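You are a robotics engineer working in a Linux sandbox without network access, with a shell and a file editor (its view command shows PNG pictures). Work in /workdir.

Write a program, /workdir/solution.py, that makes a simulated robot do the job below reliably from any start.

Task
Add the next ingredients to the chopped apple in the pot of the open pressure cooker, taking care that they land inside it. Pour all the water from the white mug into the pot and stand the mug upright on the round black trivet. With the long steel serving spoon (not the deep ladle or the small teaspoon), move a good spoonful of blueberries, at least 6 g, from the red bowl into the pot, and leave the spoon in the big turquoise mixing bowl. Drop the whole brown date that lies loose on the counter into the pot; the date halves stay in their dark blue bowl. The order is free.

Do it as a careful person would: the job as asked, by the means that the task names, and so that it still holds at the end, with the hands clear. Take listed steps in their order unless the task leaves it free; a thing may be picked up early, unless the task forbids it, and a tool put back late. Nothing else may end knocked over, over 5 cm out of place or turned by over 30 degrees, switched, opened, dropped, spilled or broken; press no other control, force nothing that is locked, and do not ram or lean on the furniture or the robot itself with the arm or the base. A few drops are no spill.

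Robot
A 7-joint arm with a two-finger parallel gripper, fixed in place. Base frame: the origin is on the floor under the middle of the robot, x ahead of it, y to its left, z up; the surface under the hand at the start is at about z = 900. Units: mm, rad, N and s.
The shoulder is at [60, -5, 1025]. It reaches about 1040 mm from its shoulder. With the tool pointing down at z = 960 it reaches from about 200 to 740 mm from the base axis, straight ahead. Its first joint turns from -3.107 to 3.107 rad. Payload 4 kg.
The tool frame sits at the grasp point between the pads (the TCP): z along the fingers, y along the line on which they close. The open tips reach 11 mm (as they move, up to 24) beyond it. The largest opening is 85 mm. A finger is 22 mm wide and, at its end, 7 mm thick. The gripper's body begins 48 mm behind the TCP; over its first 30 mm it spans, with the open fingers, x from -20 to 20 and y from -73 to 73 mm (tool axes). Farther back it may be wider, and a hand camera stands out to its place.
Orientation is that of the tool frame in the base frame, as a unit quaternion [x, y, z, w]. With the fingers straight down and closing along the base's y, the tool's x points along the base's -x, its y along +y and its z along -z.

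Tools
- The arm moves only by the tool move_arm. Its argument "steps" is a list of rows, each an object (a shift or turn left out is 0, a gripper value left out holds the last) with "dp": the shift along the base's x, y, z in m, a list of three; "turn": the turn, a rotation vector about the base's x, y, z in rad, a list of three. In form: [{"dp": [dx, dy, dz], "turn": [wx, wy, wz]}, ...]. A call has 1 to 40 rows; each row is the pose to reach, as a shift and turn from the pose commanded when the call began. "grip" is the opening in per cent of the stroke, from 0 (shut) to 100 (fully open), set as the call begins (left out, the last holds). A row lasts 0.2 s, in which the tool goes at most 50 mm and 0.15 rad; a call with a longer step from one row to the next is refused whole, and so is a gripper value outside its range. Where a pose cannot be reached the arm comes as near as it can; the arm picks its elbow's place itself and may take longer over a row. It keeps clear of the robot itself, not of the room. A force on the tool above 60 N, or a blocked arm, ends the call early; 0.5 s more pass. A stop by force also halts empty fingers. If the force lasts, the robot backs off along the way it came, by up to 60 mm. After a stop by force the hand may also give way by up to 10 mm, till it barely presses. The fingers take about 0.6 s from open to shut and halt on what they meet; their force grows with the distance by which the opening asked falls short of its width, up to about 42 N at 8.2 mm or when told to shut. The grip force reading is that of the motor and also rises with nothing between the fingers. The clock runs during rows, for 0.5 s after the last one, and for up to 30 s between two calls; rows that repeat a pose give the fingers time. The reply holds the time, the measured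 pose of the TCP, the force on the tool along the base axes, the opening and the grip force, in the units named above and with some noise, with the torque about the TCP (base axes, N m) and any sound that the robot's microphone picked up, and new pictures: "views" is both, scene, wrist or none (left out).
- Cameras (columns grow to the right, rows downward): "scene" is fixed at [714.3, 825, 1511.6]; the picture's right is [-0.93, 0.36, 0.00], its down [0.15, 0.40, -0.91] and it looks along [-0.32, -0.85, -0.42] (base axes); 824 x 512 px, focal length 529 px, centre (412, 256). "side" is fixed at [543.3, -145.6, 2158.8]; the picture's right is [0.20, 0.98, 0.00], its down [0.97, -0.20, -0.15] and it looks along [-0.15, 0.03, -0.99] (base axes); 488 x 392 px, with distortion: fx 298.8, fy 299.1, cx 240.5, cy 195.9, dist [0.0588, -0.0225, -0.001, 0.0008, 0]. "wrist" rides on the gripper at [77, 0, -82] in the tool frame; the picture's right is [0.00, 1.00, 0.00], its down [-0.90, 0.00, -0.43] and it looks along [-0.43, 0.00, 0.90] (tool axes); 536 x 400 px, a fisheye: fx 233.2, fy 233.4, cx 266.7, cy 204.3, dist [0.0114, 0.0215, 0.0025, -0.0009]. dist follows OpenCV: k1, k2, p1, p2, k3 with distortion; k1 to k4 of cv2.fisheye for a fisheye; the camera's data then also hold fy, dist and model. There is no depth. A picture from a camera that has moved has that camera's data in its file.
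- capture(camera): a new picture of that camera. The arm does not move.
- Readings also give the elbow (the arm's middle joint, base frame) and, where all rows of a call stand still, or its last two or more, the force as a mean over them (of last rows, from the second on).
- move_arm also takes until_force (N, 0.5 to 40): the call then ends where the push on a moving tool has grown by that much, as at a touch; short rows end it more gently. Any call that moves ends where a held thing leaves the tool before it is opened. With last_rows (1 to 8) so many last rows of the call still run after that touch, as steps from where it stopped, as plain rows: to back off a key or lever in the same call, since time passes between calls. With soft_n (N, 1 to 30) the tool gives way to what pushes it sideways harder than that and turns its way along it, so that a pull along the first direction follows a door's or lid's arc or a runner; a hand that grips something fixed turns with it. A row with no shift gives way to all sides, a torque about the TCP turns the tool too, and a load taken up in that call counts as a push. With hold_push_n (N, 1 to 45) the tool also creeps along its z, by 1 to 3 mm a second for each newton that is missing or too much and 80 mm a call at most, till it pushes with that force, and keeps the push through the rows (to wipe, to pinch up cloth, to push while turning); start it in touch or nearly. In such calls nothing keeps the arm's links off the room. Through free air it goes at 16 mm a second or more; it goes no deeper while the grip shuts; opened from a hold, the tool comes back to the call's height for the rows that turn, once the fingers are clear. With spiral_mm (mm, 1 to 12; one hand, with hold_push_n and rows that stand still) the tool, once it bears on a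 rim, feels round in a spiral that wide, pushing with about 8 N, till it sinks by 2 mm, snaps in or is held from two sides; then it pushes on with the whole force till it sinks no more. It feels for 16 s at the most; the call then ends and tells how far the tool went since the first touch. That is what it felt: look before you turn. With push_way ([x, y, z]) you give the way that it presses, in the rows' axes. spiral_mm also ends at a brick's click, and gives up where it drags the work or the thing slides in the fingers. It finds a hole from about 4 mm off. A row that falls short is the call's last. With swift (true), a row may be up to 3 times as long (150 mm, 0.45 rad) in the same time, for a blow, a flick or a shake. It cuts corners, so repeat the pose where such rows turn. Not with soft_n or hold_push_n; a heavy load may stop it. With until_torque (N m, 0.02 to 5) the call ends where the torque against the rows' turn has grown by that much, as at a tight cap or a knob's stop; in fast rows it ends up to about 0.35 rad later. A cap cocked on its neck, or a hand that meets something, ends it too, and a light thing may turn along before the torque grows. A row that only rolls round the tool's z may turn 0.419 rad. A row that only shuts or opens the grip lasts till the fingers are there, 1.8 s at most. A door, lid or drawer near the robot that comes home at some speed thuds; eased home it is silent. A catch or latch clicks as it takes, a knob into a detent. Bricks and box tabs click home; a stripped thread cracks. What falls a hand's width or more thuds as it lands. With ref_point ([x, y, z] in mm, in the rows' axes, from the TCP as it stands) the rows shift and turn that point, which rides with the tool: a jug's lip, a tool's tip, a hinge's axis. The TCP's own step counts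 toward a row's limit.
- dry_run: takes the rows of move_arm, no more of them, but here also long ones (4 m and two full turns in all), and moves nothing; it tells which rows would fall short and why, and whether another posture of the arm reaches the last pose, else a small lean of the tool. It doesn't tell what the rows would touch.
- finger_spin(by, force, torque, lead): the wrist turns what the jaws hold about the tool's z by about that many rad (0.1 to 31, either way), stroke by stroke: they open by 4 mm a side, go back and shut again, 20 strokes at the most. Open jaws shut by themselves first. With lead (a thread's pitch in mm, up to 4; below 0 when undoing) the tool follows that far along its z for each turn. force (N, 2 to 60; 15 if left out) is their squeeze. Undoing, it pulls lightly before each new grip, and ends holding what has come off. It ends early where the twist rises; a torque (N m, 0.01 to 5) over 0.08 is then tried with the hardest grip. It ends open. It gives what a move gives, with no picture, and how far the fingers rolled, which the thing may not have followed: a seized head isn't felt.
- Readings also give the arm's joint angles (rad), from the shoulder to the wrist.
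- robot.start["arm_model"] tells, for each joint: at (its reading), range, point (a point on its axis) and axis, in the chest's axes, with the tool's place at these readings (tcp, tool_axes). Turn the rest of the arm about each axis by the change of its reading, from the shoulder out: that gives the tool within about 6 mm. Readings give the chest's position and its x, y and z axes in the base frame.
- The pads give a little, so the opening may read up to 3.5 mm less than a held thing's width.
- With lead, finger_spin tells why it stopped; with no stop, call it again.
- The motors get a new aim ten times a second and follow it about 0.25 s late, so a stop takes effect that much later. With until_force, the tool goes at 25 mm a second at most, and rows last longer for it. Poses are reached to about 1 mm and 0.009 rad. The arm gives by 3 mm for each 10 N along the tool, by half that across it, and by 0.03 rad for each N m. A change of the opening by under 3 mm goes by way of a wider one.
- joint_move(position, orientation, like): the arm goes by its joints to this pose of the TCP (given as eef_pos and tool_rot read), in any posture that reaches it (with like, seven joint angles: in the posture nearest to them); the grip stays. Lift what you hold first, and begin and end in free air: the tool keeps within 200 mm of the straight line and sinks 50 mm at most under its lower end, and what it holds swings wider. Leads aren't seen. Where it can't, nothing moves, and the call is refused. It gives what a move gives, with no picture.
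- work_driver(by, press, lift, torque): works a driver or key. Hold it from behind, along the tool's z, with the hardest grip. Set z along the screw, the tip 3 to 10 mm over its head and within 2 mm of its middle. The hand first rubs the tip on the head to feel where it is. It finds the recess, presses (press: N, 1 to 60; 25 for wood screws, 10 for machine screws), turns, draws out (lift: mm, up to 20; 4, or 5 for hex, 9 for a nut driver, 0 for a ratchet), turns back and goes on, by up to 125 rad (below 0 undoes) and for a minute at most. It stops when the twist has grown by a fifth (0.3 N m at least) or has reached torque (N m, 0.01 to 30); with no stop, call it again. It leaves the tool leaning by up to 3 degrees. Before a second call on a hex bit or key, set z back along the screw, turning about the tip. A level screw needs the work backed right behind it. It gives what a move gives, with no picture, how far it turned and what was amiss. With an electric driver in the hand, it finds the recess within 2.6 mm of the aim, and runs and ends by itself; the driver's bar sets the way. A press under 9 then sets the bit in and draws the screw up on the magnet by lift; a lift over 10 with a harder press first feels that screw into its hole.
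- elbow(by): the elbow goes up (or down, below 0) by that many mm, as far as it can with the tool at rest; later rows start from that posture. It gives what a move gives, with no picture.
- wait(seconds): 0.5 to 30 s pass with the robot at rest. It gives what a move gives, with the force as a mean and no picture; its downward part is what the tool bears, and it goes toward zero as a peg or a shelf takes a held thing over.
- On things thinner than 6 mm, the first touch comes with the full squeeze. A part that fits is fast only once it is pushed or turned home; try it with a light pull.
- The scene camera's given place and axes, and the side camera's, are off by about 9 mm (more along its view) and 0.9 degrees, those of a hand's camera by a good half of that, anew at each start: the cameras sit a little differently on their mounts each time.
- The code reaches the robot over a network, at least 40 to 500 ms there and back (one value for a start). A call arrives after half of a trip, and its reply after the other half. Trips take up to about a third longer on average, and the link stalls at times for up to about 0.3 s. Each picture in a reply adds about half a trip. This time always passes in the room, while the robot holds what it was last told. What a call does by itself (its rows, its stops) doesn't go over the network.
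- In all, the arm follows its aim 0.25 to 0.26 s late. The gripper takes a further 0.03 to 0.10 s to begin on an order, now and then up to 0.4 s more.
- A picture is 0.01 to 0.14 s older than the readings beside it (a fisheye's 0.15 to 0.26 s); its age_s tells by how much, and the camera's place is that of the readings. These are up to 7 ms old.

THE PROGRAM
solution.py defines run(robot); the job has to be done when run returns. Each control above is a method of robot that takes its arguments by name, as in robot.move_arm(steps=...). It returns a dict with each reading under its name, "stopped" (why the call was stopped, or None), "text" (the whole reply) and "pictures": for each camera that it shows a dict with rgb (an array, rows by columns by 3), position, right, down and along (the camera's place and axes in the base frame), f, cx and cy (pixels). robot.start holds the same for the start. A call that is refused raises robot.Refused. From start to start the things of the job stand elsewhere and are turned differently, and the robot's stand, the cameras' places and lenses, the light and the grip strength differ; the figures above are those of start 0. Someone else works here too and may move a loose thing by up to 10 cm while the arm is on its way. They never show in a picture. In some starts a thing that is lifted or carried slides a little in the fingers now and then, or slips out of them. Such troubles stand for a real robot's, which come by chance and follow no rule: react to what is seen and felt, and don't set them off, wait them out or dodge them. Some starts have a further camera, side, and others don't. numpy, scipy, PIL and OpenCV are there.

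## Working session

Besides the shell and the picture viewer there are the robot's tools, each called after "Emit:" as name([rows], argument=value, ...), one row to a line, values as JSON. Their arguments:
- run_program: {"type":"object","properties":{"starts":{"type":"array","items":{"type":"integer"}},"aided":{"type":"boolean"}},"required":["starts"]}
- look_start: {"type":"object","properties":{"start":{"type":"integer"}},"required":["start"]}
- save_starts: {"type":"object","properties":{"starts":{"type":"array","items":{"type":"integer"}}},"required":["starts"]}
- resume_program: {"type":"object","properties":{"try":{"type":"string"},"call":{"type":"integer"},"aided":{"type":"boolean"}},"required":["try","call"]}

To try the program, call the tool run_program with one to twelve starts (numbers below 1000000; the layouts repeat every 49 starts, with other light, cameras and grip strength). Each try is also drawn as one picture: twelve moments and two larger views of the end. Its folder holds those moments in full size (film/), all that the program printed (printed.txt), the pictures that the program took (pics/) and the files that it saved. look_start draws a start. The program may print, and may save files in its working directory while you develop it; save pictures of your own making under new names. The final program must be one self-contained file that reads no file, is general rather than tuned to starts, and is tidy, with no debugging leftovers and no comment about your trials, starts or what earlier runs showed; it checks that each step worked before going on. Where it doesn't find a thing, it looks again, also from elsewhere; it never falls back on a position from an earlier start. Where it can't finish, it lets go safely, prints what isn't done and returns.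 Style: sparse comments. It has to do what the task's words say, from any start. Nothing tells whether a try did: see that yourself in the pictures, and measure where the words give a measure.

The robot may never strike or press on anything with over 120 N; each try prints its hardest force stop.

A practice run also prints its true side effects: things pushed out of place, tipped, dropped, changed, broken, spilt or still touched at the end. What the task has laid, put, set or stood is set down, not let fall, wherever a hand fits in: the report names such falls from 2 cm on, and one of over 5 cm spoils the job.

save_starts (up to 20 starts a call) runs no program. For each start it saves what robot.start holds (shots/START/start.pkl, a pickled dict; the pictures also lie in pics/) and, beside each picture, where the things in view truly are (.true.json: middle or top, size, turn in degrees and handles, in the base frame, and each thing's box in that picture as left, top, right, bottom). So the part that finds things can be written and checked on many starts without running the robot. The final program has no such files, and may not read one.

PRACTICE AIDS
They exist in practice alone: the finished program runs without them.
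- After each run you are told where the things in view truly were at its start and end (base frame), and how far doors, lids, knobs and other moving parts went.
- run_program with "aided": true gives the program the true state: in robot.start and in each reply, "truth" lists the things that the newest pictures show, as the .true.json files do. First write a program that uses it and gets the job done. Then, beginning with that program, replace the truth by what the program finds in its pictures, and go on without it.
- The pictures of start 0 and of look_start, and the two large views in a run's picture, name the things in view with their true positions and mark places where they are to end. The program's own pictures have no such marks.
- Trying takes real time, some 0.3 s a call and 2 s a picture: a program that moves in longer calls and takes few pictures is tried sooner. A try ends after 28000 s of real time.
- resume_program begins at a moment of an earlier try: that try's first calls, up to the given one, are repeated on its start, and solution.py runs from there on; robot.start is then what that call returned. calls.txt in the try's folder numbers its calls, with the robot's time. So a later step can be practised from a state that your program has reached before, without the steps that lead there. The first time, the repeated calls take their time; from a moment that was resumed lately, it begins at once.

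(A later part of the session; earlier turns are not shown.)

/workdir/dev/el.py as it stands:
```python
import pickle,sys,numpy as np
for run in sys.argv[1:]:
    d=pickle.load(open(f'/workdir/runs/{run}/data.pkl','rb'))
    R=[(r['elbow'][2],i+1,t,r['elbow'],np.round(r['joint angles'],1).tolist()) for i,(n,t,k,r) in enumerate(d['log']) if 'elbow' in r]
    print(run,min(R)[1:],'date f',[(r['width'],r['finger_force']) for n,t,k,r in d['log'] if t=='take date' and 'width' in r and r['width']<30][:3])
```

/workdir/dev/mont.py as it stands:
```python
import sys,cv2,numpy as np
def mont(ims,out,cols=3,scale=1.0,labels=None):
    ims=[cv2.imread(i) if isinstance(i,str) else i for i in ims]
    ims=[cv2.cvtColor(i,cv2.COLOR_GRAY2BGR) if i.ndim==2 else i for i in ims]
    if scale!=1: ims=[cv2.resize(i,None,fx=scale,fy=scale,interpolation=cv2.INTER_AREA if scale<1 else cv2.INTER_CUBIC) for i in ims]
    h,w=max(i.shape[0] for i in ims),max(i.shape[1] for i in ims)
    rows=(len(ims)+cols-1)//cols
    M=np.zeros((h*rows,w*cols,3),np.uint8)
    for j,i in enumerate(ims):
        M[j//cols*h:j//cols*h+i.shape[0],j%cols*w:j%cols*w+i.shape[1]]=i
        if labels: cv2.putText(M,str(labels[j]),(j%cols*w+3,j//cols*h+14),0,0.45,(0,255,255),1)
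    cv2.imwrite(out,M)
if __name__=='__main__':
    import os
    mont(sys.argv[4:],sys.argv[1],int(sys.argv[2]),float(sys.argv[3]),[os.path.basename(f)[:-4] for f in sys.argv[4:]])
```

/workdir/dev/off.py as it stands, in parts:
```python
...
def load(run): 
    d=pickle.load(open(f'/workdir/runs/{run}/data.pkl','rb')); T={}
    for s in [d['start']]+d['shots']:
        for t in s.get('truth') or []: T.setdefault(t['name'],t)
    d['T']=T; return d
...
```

Emit:
run_program(starts=[2,27,37,16,6,22], aided=true)

```text
start 2: the program ran to its end; ended at 395 s after 174 calls; force stops 0; side effects: none; picture: runs/019_start2/film.png
truly, at the start (base frame, mm): mug middle [469.0, -568.0, 947.0], turned -56.0 degrees; inner pot middle [832.0, -150.0, 1056.0], turned -57.0 degrees; trivet middle [440.0, -30.0, 909.0], turned -90.0 degrees; serving spoon middle [266.0, -263.0, 911.0], turned -90.0 degrees; blueberry bowl middle [530.0, 190.0, 928.0], turned -90.0 degrees; mixing bowl middle [330.0, 140.0, 943.0], turned -90.0 degrees; date middle [313.0, -77.0, 910.0], turned -88.0 degrees; pressure key middle [709.0, -186.0, 1053.0], slid to -0.0 (shut 0.0, open 2.0); spatula middle [617.0, -35.0, 927.0], turned 64.0 degrees; steam key middle [709.0, -186.0, 1032.0], slid to -0.0 (shut 0.0, open 2.0); stop key middle [709.0, -186.0, 1004.0], slid to -0.0 (shut 0.0, open 2.0); apple piece middle [765.0, -126.0, 1047.0], turned -58.0 degrees; apple piece middle [767.0, -178.0, 1040.0], turned 76.0 degrees; minutes dial middle [719.0, -225.0, 976.0], turned to 0.0 degrees (shut 0.0, open 270.0); simmer key middle [751.0, -249.0, 1053.0], slid to -0.0 (shut 0.0, open 2.0); apple piece middle [785.0, -176.0, 1057.0], turned 129.0 degrees
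truly, at the end (base frame, mm): mug middle [444.0, -10.0, 965.0], turned 85.0 degrees; inner pot middle [832.0, -150.0, 1056.0], turned -57.0 degrees; trivet middle [440.0, -30.0, 909.0], turned -90.0 degrees; serving spoon middle [270.0, 177.0, 971.0], turned -32.0 degrees; blueberry bowl middle [530.0, 190.0, 928.0], turned -90.0 degrees; mixing bowl middle [330.0, 140.0, 943.0], turned -90.0 degrees; date middle [869.0, -164.0, 1055.0], turned -46.0 degrees; spatula middle [617.0, -35.0, 927.0], turned 64.0 degrees; pressure key middle [709.0, -186.0, 1053.0], slid to -0.0 (shut 0.0, open 2.0); steam key middle [709.0, -186.0, 1032.0], slid to -0.0 (shut 0.0, open 2.0); stop key middle [709.0, -186.0, 1004.0], slid to -0.0 (shut 0.0, open 2.0); apple piece middle [765.0, -126.0, 1047.0], turned -58.0 degrees; minutes dial middle [719.0, -225.0, 976.0], turned to 0.0 degrees (shut 0.0, open 270.0); date bowl middle [693.0, 92.0, 919.0], turned -90.0 degrees; date half middle [703.0, 73.0, 912.0], turned 0.0 degrees; apple piece middle [767.0, -178.0, 1039.0], turned 75.0 degrees
truly, parts that move: pressure key slides from 0 (shut) to 2 (open) mm: -0 at the start, -0 to -0 on the way, -0 at the end; steam key slides from 0 (shut) to 2 (open) mm: -0 at the start, -0 to -0 on the way, -0 at the end; stop key slides from 0 (shut) to 2 (open) mm: -0 at the start, -0 to -0 on the way, -0 at the end; minutes dial turns from 0 (shut) to 270 (open) degrees: 0 at the start, 0 to 0 on the way, 0 at the end; simmer key slides from 0 (shut) to 2 (open) mm: -0 at the start, -0 to -0 on the way, -0 at the end; dial turns from 0 (shut) to 355 (open) degrees: 0 at the start, 0 to 0 on the way, 0 at the end; warm key slides from 0 (shut) to 2 (open) mm: -0 at the start, -0 to -0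 on the way, -0 at the end
Trouble: the spoon was moved
All done.

start 27: the program ran to its end; ended at 751 s after 406 calls; force stops 0; side effects: none; picture: runs/019_start27/film.png
truly, at the start (base frame, mm): mug middle [422.0, -568.0, 947.0], turned 180.0 degrees; inner pot middle [782.0, -150.0, 1056.0], turned -57.0 degrees; trivet middle [390.0, -30.0, 909.0], turned -90.0 degrees; serving spoon middle [300.0, -364.0, 911.0], turned 113.0 degrees; blueberry bowl middle [480.0, 190.0, 928.0], turned -90.0 degrees; mixing bowl middle [280.0, 140.0, 943.0], turned -90.0 degrees; date middle [225.0, -33.0, 910.0], turned -41.0 degrees; pressure key middle [659.0, -186.0, 1053.0], slid to -0.0 (shut 0.0, open 2.0); steam key middle [659.0, -186.0, 1032.0], slid to -0.0 (shut 0.0, open 2.0); stop key middle [659.0, -186.0, 1004.0], slid to -0.0 (shut 0.0, open 2.0); spatula middle [567.0, -35.0, 927.0], turned 64.0 degrees; apple piece middle [715.0, -126.0, 1047.0], turned -58.0 degrees; apple piece middle [717.0, -178.0, 1040.0], turned 76.0 degrees; apple piece middle [722.0, -144.0, 1025.0], turned -108.0 degrees; apple piece middle [735.0, -176.0, 1057.0], turned 129.0 degrees; minutes dial middle [669.0, -225.0, 976.0], turned to 0.0 degrees (shut 0.0, open 270.0)
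truly, at the end (base frame, mm): mug middle [410.0, -25.0, 965.0], turned 9.0 degrees; inner pot middle [782.0, -150.0, 1056.0], turned -57.0 degrees; trivet middle [390.0, -30.0, 909.0], turned -90.0 degrees; serving spoon middle [479.0, 105.0, 962.0], turned 68.0 degrees; blueberry bowl middle [480.0, 190.0, 928.0], turned -90.0 degrees; mixing bowl middle [280.0, 140.0, 943.0], turned -90.0 degrees; date middle [814.0, -143.0, 1054.0], turned 58.0 degrees
truly, parts that move: pressure key slides from 0 (shut) to 2 (open) mm: -0 at the start, -0 to -0 on the way, -0 at the end; steam key slides from 0 (shut) to 2 (open) mm: -0 at the start, -0 to -0 on the way, -0 at the end; stop key slides from 0 (shut) to 2 (open) mm: -0 at the start, -0 to -0 on the way, -0 at the end; minutes dial turns from 0 (shut) to 270 (open) degrees: 0 at the start, 0 to 0 on the way, 0 at the end; simmer key slides from 0 (shut) to 2 (open) mm: -0 at the start, -0 to -0 on the way, -0 at the end; warm key slides from 0 (shut) to 2 (open) mm: -0 at the start, -0 to -0 on the way, -0 at the end; start key slides from 0 (shut) to 2 (open) mm: -0 at the start, -0 to -0 on the way, -0 at the end; dial turns from 0 (shut) to 355 (open) degrees: 0 at the start, 0 to 0 on the way, 0 at the end
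Trouble: the spoon was moved
Trouble: the spoon slipped out
Trouble: it found no way there; nothing moved
Trouble: it found no way there; nothing moved
Trouble: it found no way there; nothing moved
Trouble: the spoon was not found
Trouble: it found no way there; nothing moved
Trouble: it found no way there; nothing moved
Trouble: it found no way there; nothing moved
Trouble: it found no way there; nothing moved
Not done: spoon blueberries into the pot; leave the spoon in the mixing bowl

start 37: the program ran to its end; ended at 305 s after 151 calls; force stops 0; side effects: none; picture: runs/019_start37/film.png
truly, at the start (base frame, mm): mug middle [386.0, -452.0, 947.0], turned 11.0 degrees; inner pot middle [782.0, -200.0, 1056.0], turned -57.0 degrees; trivet middle [343.0, -123.0, 909.0], turned -90.0 degrees; serving spoon middle [241.0, -432.0, 911.0], turned 99.0 degrees; blueberry bowl middle [480.0, 140.0, 928.0], turned -90.0 degrees; mixing bowl middle [280.0, 90.0, 943.0], turned -90.0 degrees; date middle [370.0, -285.0, 910.0], turned -105.0 degrees; spatula middle [567.0, -85.0, 927.0], turned 64.0 degrees; date bowl middle [643.0, 42.0, 919.0], turned -90.0 degrees; date half middle [653.0, 57.0, 912.0], turned 26.0 degrees; date half middle [653.0, 23.0, 912.0], turned 0.0 degrees; apple piece middle [715.0, -176.0, 1047.0], turned -58.0 degrees; apple piece middle [741.0, -155.0, 1031.0], turned -137.0 degrees; apple piece middle [752.0, -145.0, 1050.0], turned -147.0 degrees; apple piece middle [722.0, -194.0, 1025.0], turned -108.0 degrees; apple piece middle [717.0, -228.0, 1040.0], turned 76.0 degrees
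truly, at the end (base frame, mm): mug middle [356.0, -108.0, 965.0], turned 37.0 degrees; inner pot middle [782.0, -200.0, 1056.0], turned -57.0 degrees; trivet middle [343.0, -123.0, 909.0], turned -90.0 degrees; serving spoon middle [237.0, 146.0, 971.0], turned -52.0 degrees; blueberry bowl middle [480.0, 140.0, 928.0], turned -90.0 degrees; mixing bowl middle [280.0, 90.0, 943.0], turned -90.0 degrees; date middle [817.0, -196.0, 1051.0], turned -89.0 degrees; spatula middle [567.0, -85.0, 927.0], turned 64.0 degrees; pressure key middle [659.0, -236.0, 1053.0], slid to -0.0 (shut 0.0, open 2.0); steam key middle [659.0, -236.0, 1032.0], slid to -0.0 (shut 0.0, open 2.0); stop key middle [659.0, -236.0, 1004.0], slid to -0.0 (shut 0.0, open 2.0); minutes dial middle [669.0, -275.0, 976.0], turned to 0.0 degrees (shut 0.0, open 270.0); apple piece middle [715.0, -176.0, 1047.0], turned -58.0 degrees; apple piece middle [717.0, -228.0, 1040.0], turned 75.0 degrees; simmer key middle [701.0, -299.0, 1053.0], slid to -0.0 (shut 0.0, open 2.0); apple piece middle [722.0, -194.0, 1025.0], turned -108.0 degrees
truly, parts that move: pressure key slides from 0 (shut) to 2 (open) mm: -0 at the start, -0 to -0 on the way, -0 at the end; steam key slides from 0 (shut) to 2 (open) mm: -0 at the start, -0 to -0 on the way, -0 at the end; stop key slides from 0 (shut) to 2 (open) mm: -0 at the start, -0 to -0 on the way, -0 at the end; minutes dial turns from 0 (shut) to 270 (open) degrees: 0 at the start, 0 to 0 on the way, 0 at the end; simmer key slides from 0 (shut) to 2 (open) mm: -0 at the start, -0 to -0 on the way, -0 at the end; warm key slides from 0 (shut) to 2 (open) mm: -0 at the start, -0 to -0 on the way, -0 at the end; start key slides from 0 (shut) to 2 (open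) mm: -0 at the start, -0 to -0 on the way, -0 at the end; dial turns from 0 (shut) to 355 (open) degrees: 0 at the start, 0 to 0 on the way, 0 at the end
All done.

start 16: the program ran to its end; ended at 359 s after 164 calls; force stops 0; side effects: none; picture: runs/019_start16/film.png
truly, at the start (base frame, mm): mug middle [407.0, -464.0, 947.0], turned 61.0 degrees; inner pot middle [782.0, -100.0, 1056.0], turned -57.0 degrees; trivet middle [390.0, 20.0, 909.0], turned -90.0 degrees; serving spoon middle [287.0, -222.0, 911.0], turned 80.0 degrees; blueberry bowl middle [480.0, 240.0, 928.0], turned -90.0 degrees; mixing bowl middle [280.0, 190.0, 943.0], turned -90.0 degrees; date middle [239.0, -5.0, 910.0], turned -75.0 degrees; spatula middle [567.0, 15.0, 927.0], turned 64.0 degrees; pressure key middle [659.0, -136.0, 1053.0], slid to -0.0 (shut 0.0, open 2.0); steam key middle [659.0, -136.0, 1032.0], slid to -0.0 (shut 0.0, open 2.0); stop key middle [659.0, -136.0, 1004.0], slid to -0.0 (shut 0.0, open 2.0); apple piece middle [715.0, -76.0, 1047.0], turned -58.0 degrees; minutes dial middle [669.0, -175.0, 976.0], turned to 0.0 degrees (shut 0.0, open 270.0); apple piece middle [717.0, -128.0, 1040.0], turned 76.0 degrees; apple piece middle [722.0, -94.0, 1025.0], turned -108.0 degrees; simmer key middle [701.0, -199.0, 1053.0], slid to -0.0 (shut 0.0, open 2.0)
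truly, at the end (base frame, mm): mug middle [390.0, 41.0, 965.0], turned 99.0 degrees; inner pot middle [782.0, -100.0, 1056.0], turned -57.0 degrees; trivet middle [390.0, 20.0, 909.0], turned -90.0 degrees; serving spoon middle [212.0, 212.0, 971.0], turned -19.0 degrees; blueberry bowl middle [480.0, 240.0, 928.0], turned -90.0 degrees; mixing bowl middle [280.0, 190.0, 943.0], turned -90.0 degrees; date middle [813.0, -103.0, 1057.0], turned -10.0 degrees; spatula middle [567.0, 15.0, 927.0], turned 64.0 degrees; pressure key middle [659.0, -136.0, 1053.0], slid to -0.0 (shut 0.0, open 2.0); steam key middle [659.0, -136.0, 1032.0], slid to -0.0 (shut 0.0, open 2.0); stop key middle [659.0, -136.0, 1004.0], slid to -0.0 (shut 0.0, open 2.0); apple piece middle [715.0, -76.0, 1047.0], turned -58.0 degrees; minutes dial middle [669.0, -175.0, 976.0], turned to 0.0 degrees (shut 0.0, open 270.0); apple piece middle [722.0, -94.0, 1025.0], turned -108.0 degrees; apple piece middle [717.0, -128.0, 1039.0], turned 75.0 degrees; date bowl middle [643.0, 142.0, 919.0], turned -90.0 degrees
truly, parts that move: pressure key slides from 0 (shut) to 2 (open) mm: -0 at the start, -0 to -0 on the way, -0 at the end; steam key slides from 0 (shut) to 2 (open) mm: -0 at the start, -0 to -0 on the way, -0 at the end; stop key slides from 0 (shut) to 2 (open) mm: -0 at the start, -0 to -0 on the way, -0 at the end; minutes dial turns from 0 (shut) to 270 (open) degrees: 0 at the start, 0 to 0 on the way, 0 at the end; simmer key slides from 0 (shut) to 2 (open) mm: -0 at the start, -0 to -0 on the way, -0 at the end; warm key slides from 0 (shut) to 2 (open) mm: -0 at the start, -0 to -0 on the way, -0 at the end; dial turns from 0 (shut) to 355 (open) degrees: 0 at the start,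 0 to 0 on the way, 0 at the end; start key slides from 0 (shut) to 2 (open) mm: -0 at the start, -0 to -0 on the way, -0 at the end
All done.

start 6: the program ran to its end; ended at 358 s after 173 calls; force stops 0; side effects: none; picture: runs/019_start6/film.png
truly, at the start (base frame, mm): mug middle [56.0, -589.0, 947.0], turned -169.0 degrees; inner pot middle [482.0, -695.0, 1056.0], turned -102.0 degrees; trivet middle [290.0, -332.0, 909.0], turned -135.0 degrees; serving spoon middle [49.0, -403.0, 911.0], turned -135.0 degrees; blueberry bowl middle [509.0, -240.0, 928.0], turned -135.0 degrees; mixing bowl middle [332.0, -134.0, 943.0], turned -135.0 degrees; date middle [145.0, -462.0, 910.0], turned 35.0 degrees
truly, at the end (base frame, mm): mug middle [311.0, -330.0, 965.0], turned 5.0 degrees; inner pot middle [482.0, -695.0, 1056.0], turned -102.0 degrees; trivet middle [290.0, -332.0, 909.0], turned -135.0 degrees; serving spoon middle [327.0, -67.0, 970.0], turned -86.0 degrees; blueberry bowl middle [509.0, -240.0, 928.0], turned -135.0 degrees; mixing bowl middle [332.0, -134.0, 943.0], turned -135.0 degrees; date middle [506.0, -702.0, 1054.0], turned -61.0 degrees; spatula middle [412.0, -461.0, 927.0], turned 19.0 degrees; pressure key middle [370.0, -634.0, 1053.0], slid to -0.0 (shut 0.0, open 2.0); steam key middle [370.0, -634.0, 1032.0], slid to -0.0 (shut 0.0, open 2.0); stop key middle [370.0, -634.0, 1004.0], slid to -0.0 (shut 0.0, open 2.0); apple piece middle [452.0, -630.0, 1047.0], turned -103.0 degrees; minutes dial middle [350.0, -668.0, 976.0], turned to 0.0 degrees (shut 0.0, open 270.0); apple piece middle [417.0, -669.0, 1039.0], turned 30.0 degrees; date bowl middle [555.0, -425.0, 919.0], turned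 -135.0 degrees; date half middle [549.0, -445.0, 912.0], turned -45.0 degrees
truly, parts that move: pressure key slides from 0 (shut) to 2 (open) mm: -0 at the start, -0 to -0 on the way, -0 at the end; steam key slides from 0 (shut) to 2 (open) mm: -0 at the start, -0 to -0 on the way, -0 at the end; stop key slides from 0 (shut) to 2 (open) mm: -0 at the start, -0 to -0 on the way, -0 at the end; minutes dial turns from 0 (shut) to 270 (open) degrees: 0 at the start, 0 to 0 on the way, 0 at the end; simmer key slides from 0 (shut) to 2 (open) mm: -0 at the start, -0 to -0 on the way, -0 at the end; warm key slides from 0 (shut) to 2 (open) mm: -0 at the start, -0 to -0 on the way, -0 at the end; dial turns from 0 (shut) to 355 (open) degrees: 0 at the start, 0 to 0 on the way, 0 at the end; start key slides from 0 (shut) to 2 (open) mm: -0 at the start, -0 to -0 on the way, -0 at the end
Trouble: the spoon slipped out
All done.

start 22: the program ran to its end; ended at 313 s after 152 calls; force stops 0; side effects: none; picture: runs/019_start22/film.png
truly, at the start (base frame, mm): mug middle [434.0, -534.0, 947.0], turned 132.0 degrees; inner pot middle [782.0, -150.0, 1056.0], turned -57.0 degrees; trivet middle [390.0, -30.0, 909.0], turned -90.0 degrees; serving spoon middle [224.0, -189.0, 911.0], turned -98.0 degrees; blueberry bowl middle [522.0, 284.0, 928.0], turned 74.0 degrees; mixing bowl middle [280.0, 140.0, 943.0], turned -90.0 degrees; date middle [348.0, -245.0, 910.0], turned 159.0 degrees; pressure key middle [659.0, -186.0, 1053.0], slid to -0.0 (shut 0.0, open 2.0); steam key middle [659.0, -186.0, 1032.0], slid to -0.0 (shut 0.0, open 2.0); stop key middle [659.0, -186.0, 1004.0], slid to -0.0 (shut 0.0, open 2.0); spatula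 middle [567.0, -35.0, 927.0], turned 64.0 degrees; apple piece middle [735.0, -176.0, 1057.0], turned 129.0 degrees; minutes dial middle [669.0, -225.0, 976.0], turned to 0.0 degrees (shut 0.0, open 270.0); simmer key middle [701.0, -249.0, 1053.0], slid to -0.0 (shut 0.0, open 2.0); warm key middle [701.0, -249.0, 1032.0], slid to -0.0 (shut 0.0, open 2.0); apple piece middle [752.0, -95.0, 1050.0], turned -147.0 degrees
truly, at the end (base frame, mm): mug middle [378.0, -38.0, 965.0], turned -140.0 degrees; inner pot middle [782.0, -150.0, 1056.0], turned -57.0 degrees; trivet middle [390.0, -30.0, 909.0], turned -90.0 degrees; serving spoon middle [229.0, 185.0, 970.0], turned -43.0 degrees; blueberry bowl middle [522.0, 284.0, 928.0], turned 74.0 degrees; mixing bowl middle [280.0, 140.0, 943.0], turned -90.0 degrees; date middle [815.0, -139.0, 1052.0], turned 97.0 degrees; spatula middle [567.0, -35.0, 927.0], turned 64.0 degrees; pressure key middle [659.0, -186.0, 1053.0], slid to -0.0 (shut 0.0, open 2.0); steam key middle [659.0, -186.0, 1032.0], slid to -0.0 (shut 0.0, open 2.0); stop key middle [659.0, -186.0, 1004.0], slid to -0.0 (shut 0.0, open 2.0); minutes dial middle [669.0, -225.0, 976.0], turned to 0.0 degrees (shut 0.0, open 270.0); date bowl middle [643.0, 92.0, 919.0], turned -90.0 degrees; date half middle [653.0, 73.0, 912.0], turned 0.0 degrees; simmer key middle [701.0, -249.0, 1053.0], slid to -0.0 (shut 0.0, open 2.0); apple piece middle [734.0, -176.0, 1056.0], turned 129.0 degrees
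truly, parts that move: pressure key slides from 0 (shut) to 2 (open) mm: -0 at the start, -0 to -0 on the way, -0 at the end; steam key slides from 0 (shut) to 2 (open) mm: -0 at the start, -0 to -0 on the way, -0 at the end; stop key slides from 0 (shut) to 2 (open) mm: -0 at the start, -0 to -0 on the way, -0 at the end; minutes dial turns from 0 (shut) to 270 (open) degrees: 0 at the start, 0 to 0 on the way, 0 at the end; simmer key slides from 0 (shut) to 2 (open) mm: -0 at the start, -0 to -0 on the way, -0 at the end; warm key slides from 0 (shut) to 2 (open) mm: -0 at the start, -0 to -0 on the way, -0 at the end; start key slides from 0 (shut) to 2 (open) mm: -0 at the start, -0 to -0 on the way, -0 at the end; dial turns from 0 (shut) to 355 (open) degrees: 0 at the start, 0 to 0 on the way, 0 at the end
All done.
```

```bash
cd /workdir; grep -l "leant\|hardest press" runs/019*/log.txt; python3 dev/el.py 019_start2 019_start27 019_start37 019_start16 019_start6 019_start22; grep -H "COUNT\|LAID\|WEIGHT\|DATE\|TROUBLE" runs/019*/log.txt | sed 's/runs.019_//; s/.log.txt//' | awk -F: '{a[$1]=a[$1]" | "$2} END{for(k in a) print k,a[k]}' | cut -c1-330; grep -n "TROUBLE" runs/019_start27/log.txt | head -4
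```

```text
019_start2 (150, 'pour', [270.5, -340.5, 1162.8], [-1.0, 1.3, -1.5, 1.0, -0.4, 0.6, -0.9]) date f [(21.8, 0.2), (21.6, 8.4), (21.6, 8.2)]
019_start27 (231, 'pour', [429.2, 88.9, 1202.0], [0.2, 1.1, 0.2, 0.5, 1.7, 1.6, 0.8]) date f [(23.6, 6.1), (23.9, 6.4)]
019_start37 (133, 'pour', [388.2, 135.0, 1251.3], [0.4, 1.0, 0.8, 0.8, 1.1, 1.2, 0.8]) date f [(24.1, 5.4), (24.1, 5.2)]
019_start16 (125, 'take mug', [90.7, -325.7, 1287.2], [-1.5, 0.9, -0.0, 1.1, -0.9, 1.6, 2.1]) date f [(24.0, 4.9), (24.0, 4.8)]
019_start6 (150, 'pour', [-22.2, -385.2, 1171.0], [-1.8, 1.2, -1.5, 0.9, -0.3, 0.6, -1.0]) date f [(23.7, 7.3), (23.7, 6.8)]
019_start22 (133, 'pour', [422.5, 156.2, 1166.5], [0.4, 1.2, 1.0, 0.6, 1.0, 1.4, 0.8]) date f [(24.0, 5.8), (24.0, 6.1)]
start16  | DATE 0.028598865494132042 0.057824864983558655 | COUNT 18 | COUNT 0 | LAID 0.8175030946731567 | WEIGHT 4.65 2.95
start27  | DATE 0.031611599028110504 0.06693761050701141 | TROUBLE the spoon was moved | TROUBLE the spoon slipped out | TROUBLE it found no way there; nothing moved | TROUBLE it found no way there; nothing moved | TROUBLE it found no way there; nothing moved | WEIGHT 4.38 3.01 | TROUBLE the spoon was not found | TROUBLE it foun
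start2  | DATE 0.03137057274580002 0.058691952377557755 | TROUBLE the spoon was moved | COUNT 20 | COUNT 0 | LAID 0.8100088834762573 | WEIGHT 4.69 2.87
start37  | DATE 0.029764434322714806 0.059088822454214096 | COUNT 19 | COUNT 0 | LAID 0.7960836291313171 | WEIGHT 4.62 2.82
start6  | DATE 0.03444948047399521 0.0653478130698204 | TROUBLE the spoon slipped out | COUNT 19 | COUNT 0 | LAID 0.8128754496574402 | WEIGHT 4.4 2.95
start22  | DATE 0.026943264529109 0.058972135186195374 | COUNT 19 | COUNT 0 | LAID 0.8275250792503357 | WEIGHT 4.67 2.81
73:TROUBLE the spoon was moved
110:TROUBLE the spoon slipped out
137:TROUBLE it found no way there; nothing moved
163:TROUBLE it found no way there; nothing moved
```

```bash
cd /workdir; sed -n 66,166p runs/019_start27/log.txt | sed -E 's/ F\[[^]]*\] M\[[^]]*\]//; s/, /,/g; s/\.[0-9]([],])/\1/g' | grep -v "^  dry every" | cut -c1-175; ls runs/019_start27/pics | wc -l
```

```text
  #67 join t148 p[294,-347,1067] h23 l23 b-0 w34.1 f0.0 q[-1,0,0,1,-0,1,1] 
  #68 join t151 p[298,-363,1040] h90 l29 b-0 w34.1 f0.0 q[-1,0,-0,1,-0,1,2] 
  #69 join t153 p[298,-366,1035] h104 l30 b-0 w34.1 f0.1 q[-1,0,-0,1,-0,1,2] 
  #70 move t155 p[299,-366,1009] h104 l31 b-0 w34.1 f0.0 q[-1,0,-0,1,-0,1,2] 
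SEEN near spoon spoon [ 300.3 -364.2  900. ] yaw 112 score 0.76 err [ 0.3 -0] dyaw -1
  #72 move t157 p[300,-366,969] h103 l30 b-0 w34.1 f0.1 q[-1,0,-0,1,-0,1,2] 
SEEN take spoon spoon [ 301.5 -361.5  900. ] yaw 110 score 0.00 err [33.5 65] dyaw -11
TROUBLE the spoon was moved
  #75 move t158 p[300,-365,969] h103 l30 b-0 w34.1 f0.2 q[-1,0,-0,1,-0,1,2] 
  #76 move t160 p[299,-367,1009] h103 l30 b0 w34.1 f0.1 q[-1,0,-0,1,-0,1,2] 
  #77 move t161 p[299,-367,1009] h103 l30 b0 w34.1 f0.2 q[-1,0,-0,1,-0,1,2] 
  #78 move t163 p[299,-366,1036] h103 l30 b0 w34.1 f0.1 q[-1,0,-0,1,-0,1,2] 
  #79 join t166 p[295,-351,1061] h36 l24 b0 w34.1 f0.0 q[-1,0,0,1,-0,1,2] 
  #80 join t170 p[291,-338,1082] h-18 l20 b0 w34.1 f0.1 q[-1,0,0,1,-0,1,1] 
  #81 join t174 p[288,-329,1098] h-58 l16 b0 w34.1 f0.1 q[-0,0,0,1,0,1,-0] 
  #82 join t176 p[287,-325,1103] h-72 l15 b0 w34.1 f0.2 q[-0,0,-0,1,0,1,-0] 
  #83 move t177 p[287,-325,1104] h-72 l15 b-0 w34.1 f0.1 q[-0,0,-0,1,0,1,-0] 
SEEN find spoon spoon [ 268.  -427.4  900. ] yaw 119 score 0.63 err [-0.  -0] dyaw -2
  #85 join t183 p[283,-365,1077] h-132 l19 b-0 w34.1 f0.1 q[-0,0,0,1,0,1,-1] 
  #86 join t186 p[275,-407,1049] h168 l23 b-0 w34.1 f0.1 q[-0,0,0,1,0,1,-2] 
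  #87 join t188 p[269,-427,1035] h137 l25 b0 w34.1 f0.0 q[-1,0,0,0,0,1,-2] 
  #88 move t190 p[269,-426,1009] h137 l25 b-0 w34.1 f0.0 q[-1,0,0,1,0,1,-2] 
SEEN near spoon spoon [ 267.3 -425.5  900. ] yaw 119 score 0.42 err [-0.7  1] dyaw -2
  #90 move t193 p[269,-425,968] h137 l25 b-0 w34.1 f0.1 q[-1,0,0,1,0,1,-2] 
SEEN take spoon spoon [ 267.6 -424.1  900. ] yaw 120 score 0.36 err [-0.4  2] dyaw -1
  #92 move t195 p[269,-425,929] h137 l25 b-0 w34.1 f0.1 q[-1,0,0,1,0,1,-2] 
SEEN take spoon spoon [ 268.4 -422.9  900. ] yaw 121 score 0.31 err [0.4 4] dyaw -0
  #94 move t196 p[269,-426,930] h137 l25 b0 w10.2 f35.9 q[-1,0,0,1,0,1,-2] 
  #95 move t198 p[268,-425,969] h137 l25 b-0 w10.2 f35.6 q[-1,0,0,1,0,1,-2] 
HELD take spoon spoon score 0.31 slide 0.0  | [2. 0. 1.] dtilt 18 | [2. 0. 1.] dtilt 18
  #97 move t201 p[269,-426,1041] h137 l25 b-0 w10.2 f35.4 q[-1,0,0,0,0,1,-2] 
  #98 join t205 p[416,-273,1100] h-126 l25 b-0 w10.2 f36.1 q[-0,0,-0,1,0,1,-1] 
  #99 join t208 p[472,-121,1148] h-48 l25 b-0 w10.2 f36.6 q[-0,0,-0,1,0,1,-0] 
  #100 join t213 p[476,-6,1184] h10 l25 b0 w10.2 f35.7 q[-0,-0,-0,1,-0,1,0] 
  #101 join t216 p[447,103,1220] h69 l25 b-0 w10.2 f35.5 q[-0,0,-0,1,-0,1,1] 
  #102 move t219 p[448,104,1021] h69 l25 b-0 w10.2 f35.9 q[-0,0,-0,1,-0,1,1] 
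SEEN near red bowl red bowl [480.9 187.1 900. ] yaw 0 score 0.86 err [ 0.9 -2] dyaw 90
HELD near red bowl spoon score 0.45 slide 0.0  | [ 1. -2.  1.] dtilt 18 | [ 1. -2.  1.] dtilt 18
  #104 move t222 p[448,100,1021] h69 l-5 b0 w10.2 f34.8 q[0,0,-0,1,0,1,0] 
SEEN scoop red bowl [480.4 188.  900. ] yaw 0 score 0.65 err [ 0.4 -2. ] dyaw 90
  #106 move t224 p[449,105,1055] h69 l-33 b0 w10.2 f35.5 q[0,0,0,1,0,1,0] 
SEEN scoop red bowl [480.1 188.5 900. ] yaw 0 score 0.64 err [ 0.1 -1] dyaw 90
  #108 move t226 p[449,102,1033] h70 l-33 b0 w9.8 f36.0 q[0,0,0,1,0,1,0] 
  #109 move t231 p[448,101,1030] h69 l32 b0 w2.2 f30.6 q[-0,0,-0,1,-0,1,1] 
TROUBLE the spoon slipped out
  #111 move t233 p[448,101,1029] h69 l32 b0 w33.6 f0.1 q[-0,0,-0,1,-0,1,1] 
  #112 move t239 p[448,102,1021] h69 l25 b-0 w33.6 f0.0 q[-0,0,-0,1,-0,1,1] 
  #113 move t240 p[448,102,1021] h69 l25 b0 w33.6 f0.0 q[-0,0,-0,1,-0,1,1] 
  #114 move t242 p[448,101,1105] h69 l25 b-0 w33.6 f0.1 q[-0,0,-0,1,-0,1,1] 
  #115 join t246 p[424,102,1103] h28 l19 b0 w33.6 f0.1 q[0,-0,-0,1,-0,1,0] 
  #116 join t249 p[407,102,1104] h-0 l15 b0 w33.6 f0.0 q[0,-0,-0,1,0,1,-0] 
  #117 move t250 p[407,101,1103] h-0 l15 b-0 w33.6 f0.1 q[0,-0,-0,1,0,1,-0] 
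  #119 move t253 p[407,100,1164] h-0 l15 b-0 w33.6 f0.1 q[0,-0,-0,1,0,1,-0] 
  #120 join t256 p[413,80,1103] h30 l15 b0 w33.6 f0.0 q[0,-0,0,1,-0,1,0] 
  #121 move t258 p[412,81,1103] h30 l15 b0 w33.6 f0.2 q[0,-0,0,1,-0,1,0] 
  #123 move t260 p[412,82,1165] h30 l15 b0 w33.6 f0.0 q[0,-0,0,1,-0,1,0] 
  #124 join t264 p[315,-241,1232] h-35 l10 b0 w33.6 f0.0 q[-0,-0,0,1,-0,1,0] 
  #125 join t267 p[0,-334,1300] h-100 l5 b0 w33.6 f0.1 q[-1,0,0,0,-0,2,0] 
  #126 move t269 p[0,-335,1300] h-100 l5 b0 w33.6 f0.0 q[-1,0,0,0,-0,2,0] 
  #128 join t272 p[230,-294,1299] h-60 l5 b0 w33.6 f0.0 q[-1,0,0,0,-0,2,0] 
  #129 move t273 p[229,-294,1300] h-60 l5 b0 w33.6 f0.0 q[-1,0,0,0,-0,2,0] 
  #131 join t276 p[380,-115,1300] h-20 l5 b-0 w33.6 f0.0 q[-0,0,-0,0,0,2,-0] 
  #132 move t277 p[379,-117,1300] h-20 l5 b-0 w33.6 f0.1 q[-0,0,-0,0,0,2,0] 
  #134 join t280 p[379,117,1300] h20 l5 b-0 w33.6 f0.2 q[0,0,-0,0,0,2,-0] 
  #135 move t281 p[380,115,1299] h20 l5 b1 w33.6 f0.1 q[0,0,-0,0,-0,2,0] 
  #137 join t284 p[229,294,1300] h60 l5 b-0 w33.6 f0.1 q[0,0,-0,0,0,2,-0] 
  #138 move t286 p[231,294,1300] h60 l5 b0 w33.6 f0.0 q[0,0,-0,0,0,2,-0] 
  #140 join t288 p[183,338,1310] h70 l23 b-0 w33.6 f0.2 q[1,-0,-0,1,-0,1,0] 
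REFUSED joint_move it found no way there; nothing moved
  dry would fall short: row 2 (row 2: the arm would meet the robot's body; short by 33.0 mm and 0.175 rad; no clear posture reaches the last pose from here; it does with the t
REFUSED joint_move it found no way there; nothing moved
TROUBLE it found no way there; nothing moved
  #143 move t289 p[184,338,1310] h70 l23 b-0 w33.6 f0.1 q[1,-0,-0,1,-0,1,0] 
  #144 join t293 p[398,154,1126] h-19 l16 b0 w33.6 f0.2 q[0,0,0,1,0,1,-1] 
  #145 join t295 p[412,121,1103] h-30 l15 b0 w33.6 f0.1 q[0,0,0,1,0,1,-1] 
  #146 move t296 p[413,121,1102] h-30 l15 b0 w33.6 f0.1 q[0,0,0,1,0,1,-1] 
  #148 move t299 p[413,122,1164] h-31 l15 b-0 w33.6 f0.0 q[0,0,0,1,0,1,-1] 
  #149 join t302 p[421,98,1138] h8 l15 b0 w33.6 f0.1 q[0,-0,0,1,0,1,-0] 
  #150 join t306 p[426,74,1112] h47 l15 b-0 w33.6 f0.1 q[0,-0,0,1,-0,1,0] 
  #151 join t308 p[427,66,1103] h60 l15 b0 w33.6 f0.0 q[0,0,0,1,-0,1,1] 
  #152 move t309 p[428,67,1103] h60 l15 b-0 w33.6 f0.0 q[0,0,0,1,-0,1,1] 
  #154 move t312 p[427,66,1166] h60 l15 b-0 w33.6 f0.0 q[0,0,0,1,-0,1,1] 
  #155 join t316 p[286,-273,1239] h-28 l10 b0 w33.6 f0.0 q[-0,0,0,1,-0,1,0] 
  #156 join t319 p[0,-334,1300] h-100 l5 b0 w33.6 f0.0 q[-1,0,0,0,-0,2,0] 
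  #157 move t320 p[1,-335,1299] h-100 l5 b0 w33.6 f0.0 q[-1,0,0,0,-0,2,0] 
  #159 join t323 p[230,-294,1299] h-60 l5 b-0 w33.6 f0.0 q[-1,0,-0,0,0,2,0] 
  #160 move t324 p[229,-294,1299] h-60 l5 b-0 w33.6 f0.1 q[-1,0,-0,0,0,2,-0] 
  #162 join t327 p[379,-116,1300] h-20 l5 b0 w33.6 f0.1 q[-0,0,-0,0,0,2,0] 
  #163 move t329 p[379,-116,1300] h-20 l5 b0 w33.6 f0.0 q[-0,0,-0,0,0,2,0] 
  #165 join t332 p[379,115,1300] h20 l5 b-0 w33.6 f0.1 q[0,0,-0,0,0,2,-0] 
  #166 move t333 p[380,117,1299] h20 l5 b-0 w33.6 f0.0 q[0,0,-0,0,0,2,-0] 
  #168 join t336 p[229,294,1299] h60 l5 b-0 w33.6 f0.1 q[1,0,-0,0,0,2,-0] 
  #169 move t337 p[230,294,1299] h60 l5 b-0 w33.6 f0.1 q[1,0,-0,0,0,2,-0] 
  #171 join t340 p[182,338,1309] h70 l24 b-0 w33.6 f0.1 q[1,-0,-0,1,-0,1,0] 
REFUSED joint_move it found no way there; nothing moved
  dry would fall short: row 2 (row 2: the arm would meet the robot's body; short by 32.0 mm and 0.175 rad; no clear posture reaches the last pose from here; it does with the t
REFUSED joint_move it found no way there; nothing moved
TROUBLE it found no way there; nothing moved
  #174 move t341 p[182,338,1309] h70 l23 b0 w33.6 f0.0 q[1,-0,-0,1,-0,1,0] 
  #175 join t345 p[364,229,1172] h-17 l18 b0 w33.6 f0.0 q[0,0,0,1,0,1,-1] 
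  #176 join t347 p[428,136,1103] h-60 l15 b-0 w33.6 f0.0 q[0,0,0,1,0,1,-1] 
204
```

View /workdir/runs/019_start27/film.png

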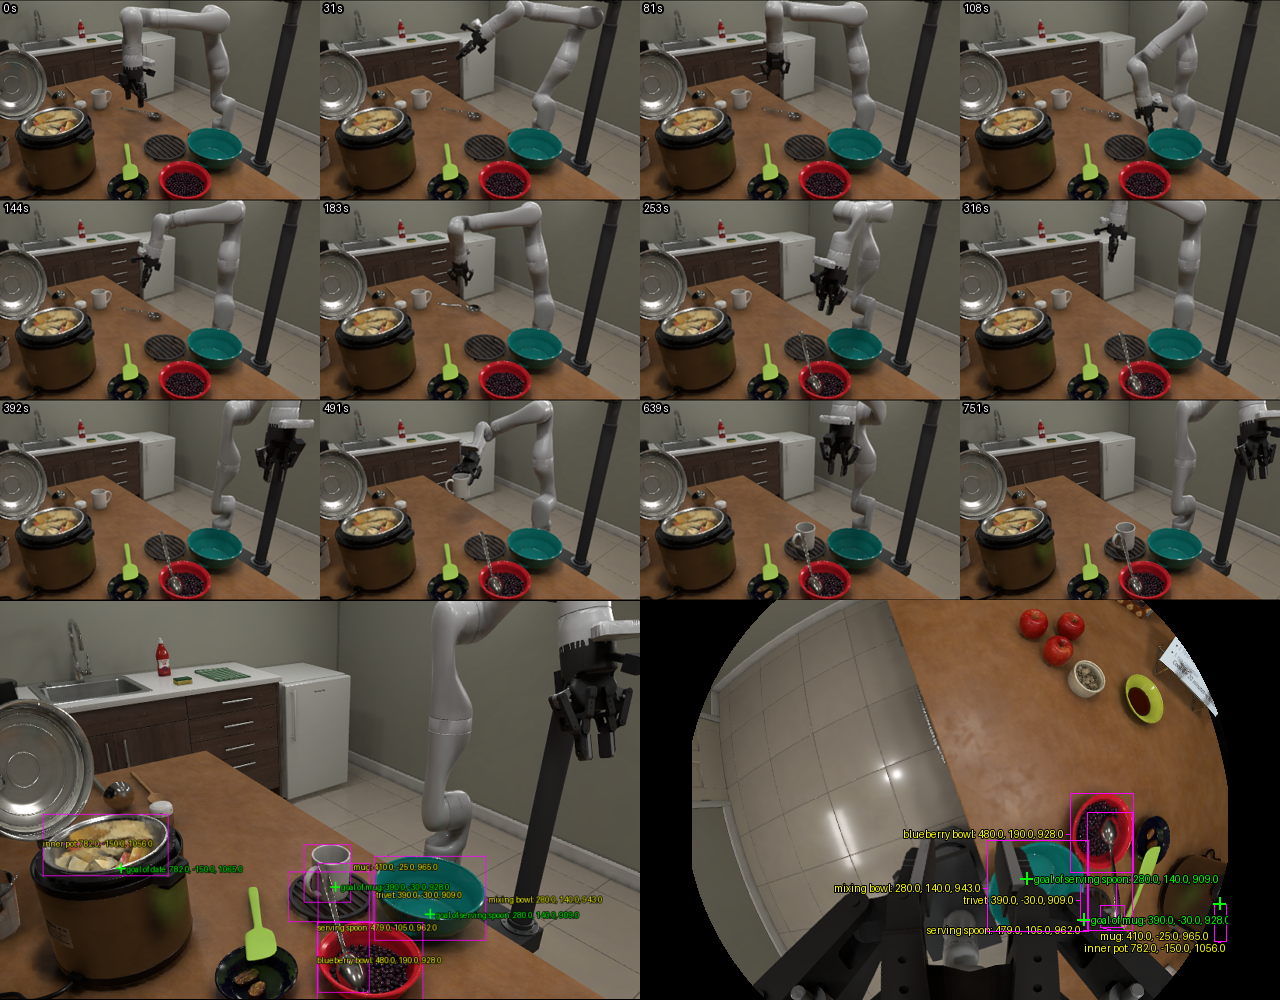

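```bash
cd /workdir; cat dev/sh.py | head -12; python3 - <<'E'
import pickle
d=pickle.load(open('/workdir/runs/019_start27/data.pkl','rb'))
for s in d['shots']:
    if 70<s['call']<120:
        t=[t for t in s['truth'] if t['name']=='serving spoon']
        print(s['call'],s['tag'],[{k:v for k,v in x.items() if k not in('box','name')} for x in t])
E
python3 dev/sh.py 019_start27 a 3 1.2 71 84 89 93 96 103 105 107 118
```

```text
# sh.py run out cols scale call...   (call or a-b)
import sys,pickle; sys.path.insert(0,'/workdir/dev')
from mont import mont
import numpy as np
d=pickle.load(open(f'/workdir/runs/{sys.argv[1]}/data.pkl','rb'))
want=[]
for a in sys.argv[5:]:
    want+=list(range(int(a.split('-')[0]),int(a.split('-')[-1])+1))
S=[s for s in d['shots'] if s['call'] in want]
mont([np.ascontiguousarray(s['rgb'][...,::-1]) for s in S],'/workdir/v/'+sys.argv[2]+'.png',int(sys.argv[3]),float(sys.argv[4]),['%d %s'%(s['call'],s['tag']) for s in S])
71 near spoon [{'centre': [300.0, -364.0, 911.0], 'size': [268.0, 57.0, 21.0], 'yaw': 113.0, 'tilt': 0, 'foot_top_z': [900.0, 922.0], 'handles': [[315.0, -399.0, 910.0]]}]
73 take spoon [{'centre': [268.0, -427.0, 911.0], 'size': [268.0, 57.0, 21.0], 'yaw': 121.0, 'tilt': 17, 'foot_top_z': [892.0, 931.0], 'handles': [[287.0, -459.0, 911.0]]}]
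74 take spoon [{'centre': [268.0, -427.0, 911.0], 'size': [268.0, 57.0, 21.0], 'yaw': 121.0, 'tilt': 17, 'foot_top_z': [892.0, 931.0], 'handles': [[287.0, -459.0, 911.0]]}]
84 find spoon [{'centre': [268.0, -427.0, 911.0], 'size': [268.0, 57.0, 21.0], 'yaw': 121.0, 'tilt': 17, 'foot_top_z': [892.0, 931.0], 'handles': [[287.0, -459.0, 911.0]]}]
89 near spoon [{'centre': [268.0, -427.0, 911.0], 'size': [268.0, 57.0, 21.0], 'yaw': 121.0, 'tilt': 17, 'foot_top_z': [892.0, 931.0], 'handles': [[287.0, -459.0, 911.0]]}]
91 take spoon [{'centre': [268.0, -427.0, 911.0], 'size': [268.0, 57.0, 21.0], 'yaw': 121.0, 'tilt': 17, 'foot_top_z': [892.0, 931.0], 'handles': [[287.0, -459.0, 911.0]]}]
93 take spoon [{'centre': [268.0, -427.0, 911.0], 'size': [268.0, 57.0, 21.0], 'yaw': 121.0, 'tilt': 17, 'foot_top_z': [892.0, 931.0], 'handles': [[287.0, -459.0, 911.0]]}]
96 take spoon [{'centre': [270.0, -424.0, 951.0], 'size': [268.0, 57.0, 21.0], 'yaw': 133.0, 'tilt': 18, 'foot_top_z': [931.0, 971.0], 'handles': [[296.0, -451.0, 951.0]]}]
103 near red bowl [{'centre': [450.0, 105.0, 1003.0], 'size': [268.0, 57.0, 21.0], 'yaw': 66.0, 'tilt': 18, 'foot_top_z': [982.0, 1023.0], 'handles': [[434.0, 70.0, 1003.0]]}]
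105 scoop [{'centre': [446.0, 91.0, 1004.0], 'size': [268.0, 57.0, 21.0], 'yaw': 65.0, 'tilt': 36, 'foot_top_z': [919.0, 1089.0], 'handles': [[433.0, 61.0, 1023.0]]}]
107 scoop [{'centre': [445.0, 90.0, 1045.0], 'size': [268.0, 57.0, 21.0], 'yaw': 63.0, 'tilt': 61, 'foot_top_z': [920.0, 1171.0], 'handles': [[436.0, 72.0, 1077.0]]}]
110 scoop [{'centre': [453.0, 101.0, 1014.0], 'size': [268.0, 57.0, 21.0], 'yaw': 60.0, 'tilt': 87, 'foot_top_z': [950.0, 1078.0], 'handles': [[436.0, 70.0, 1004.0]]}]
118 find spoon [{'centre': [478.0, 100.0, 965.0], 'size': [268.0, 57.0, 21.0], 'yaw': 69.0, 'tilt': 157, 'foot_top_z': [906.0, 1023.0], 'handles': [[464.0, 67.0, 977.0]]}]
```

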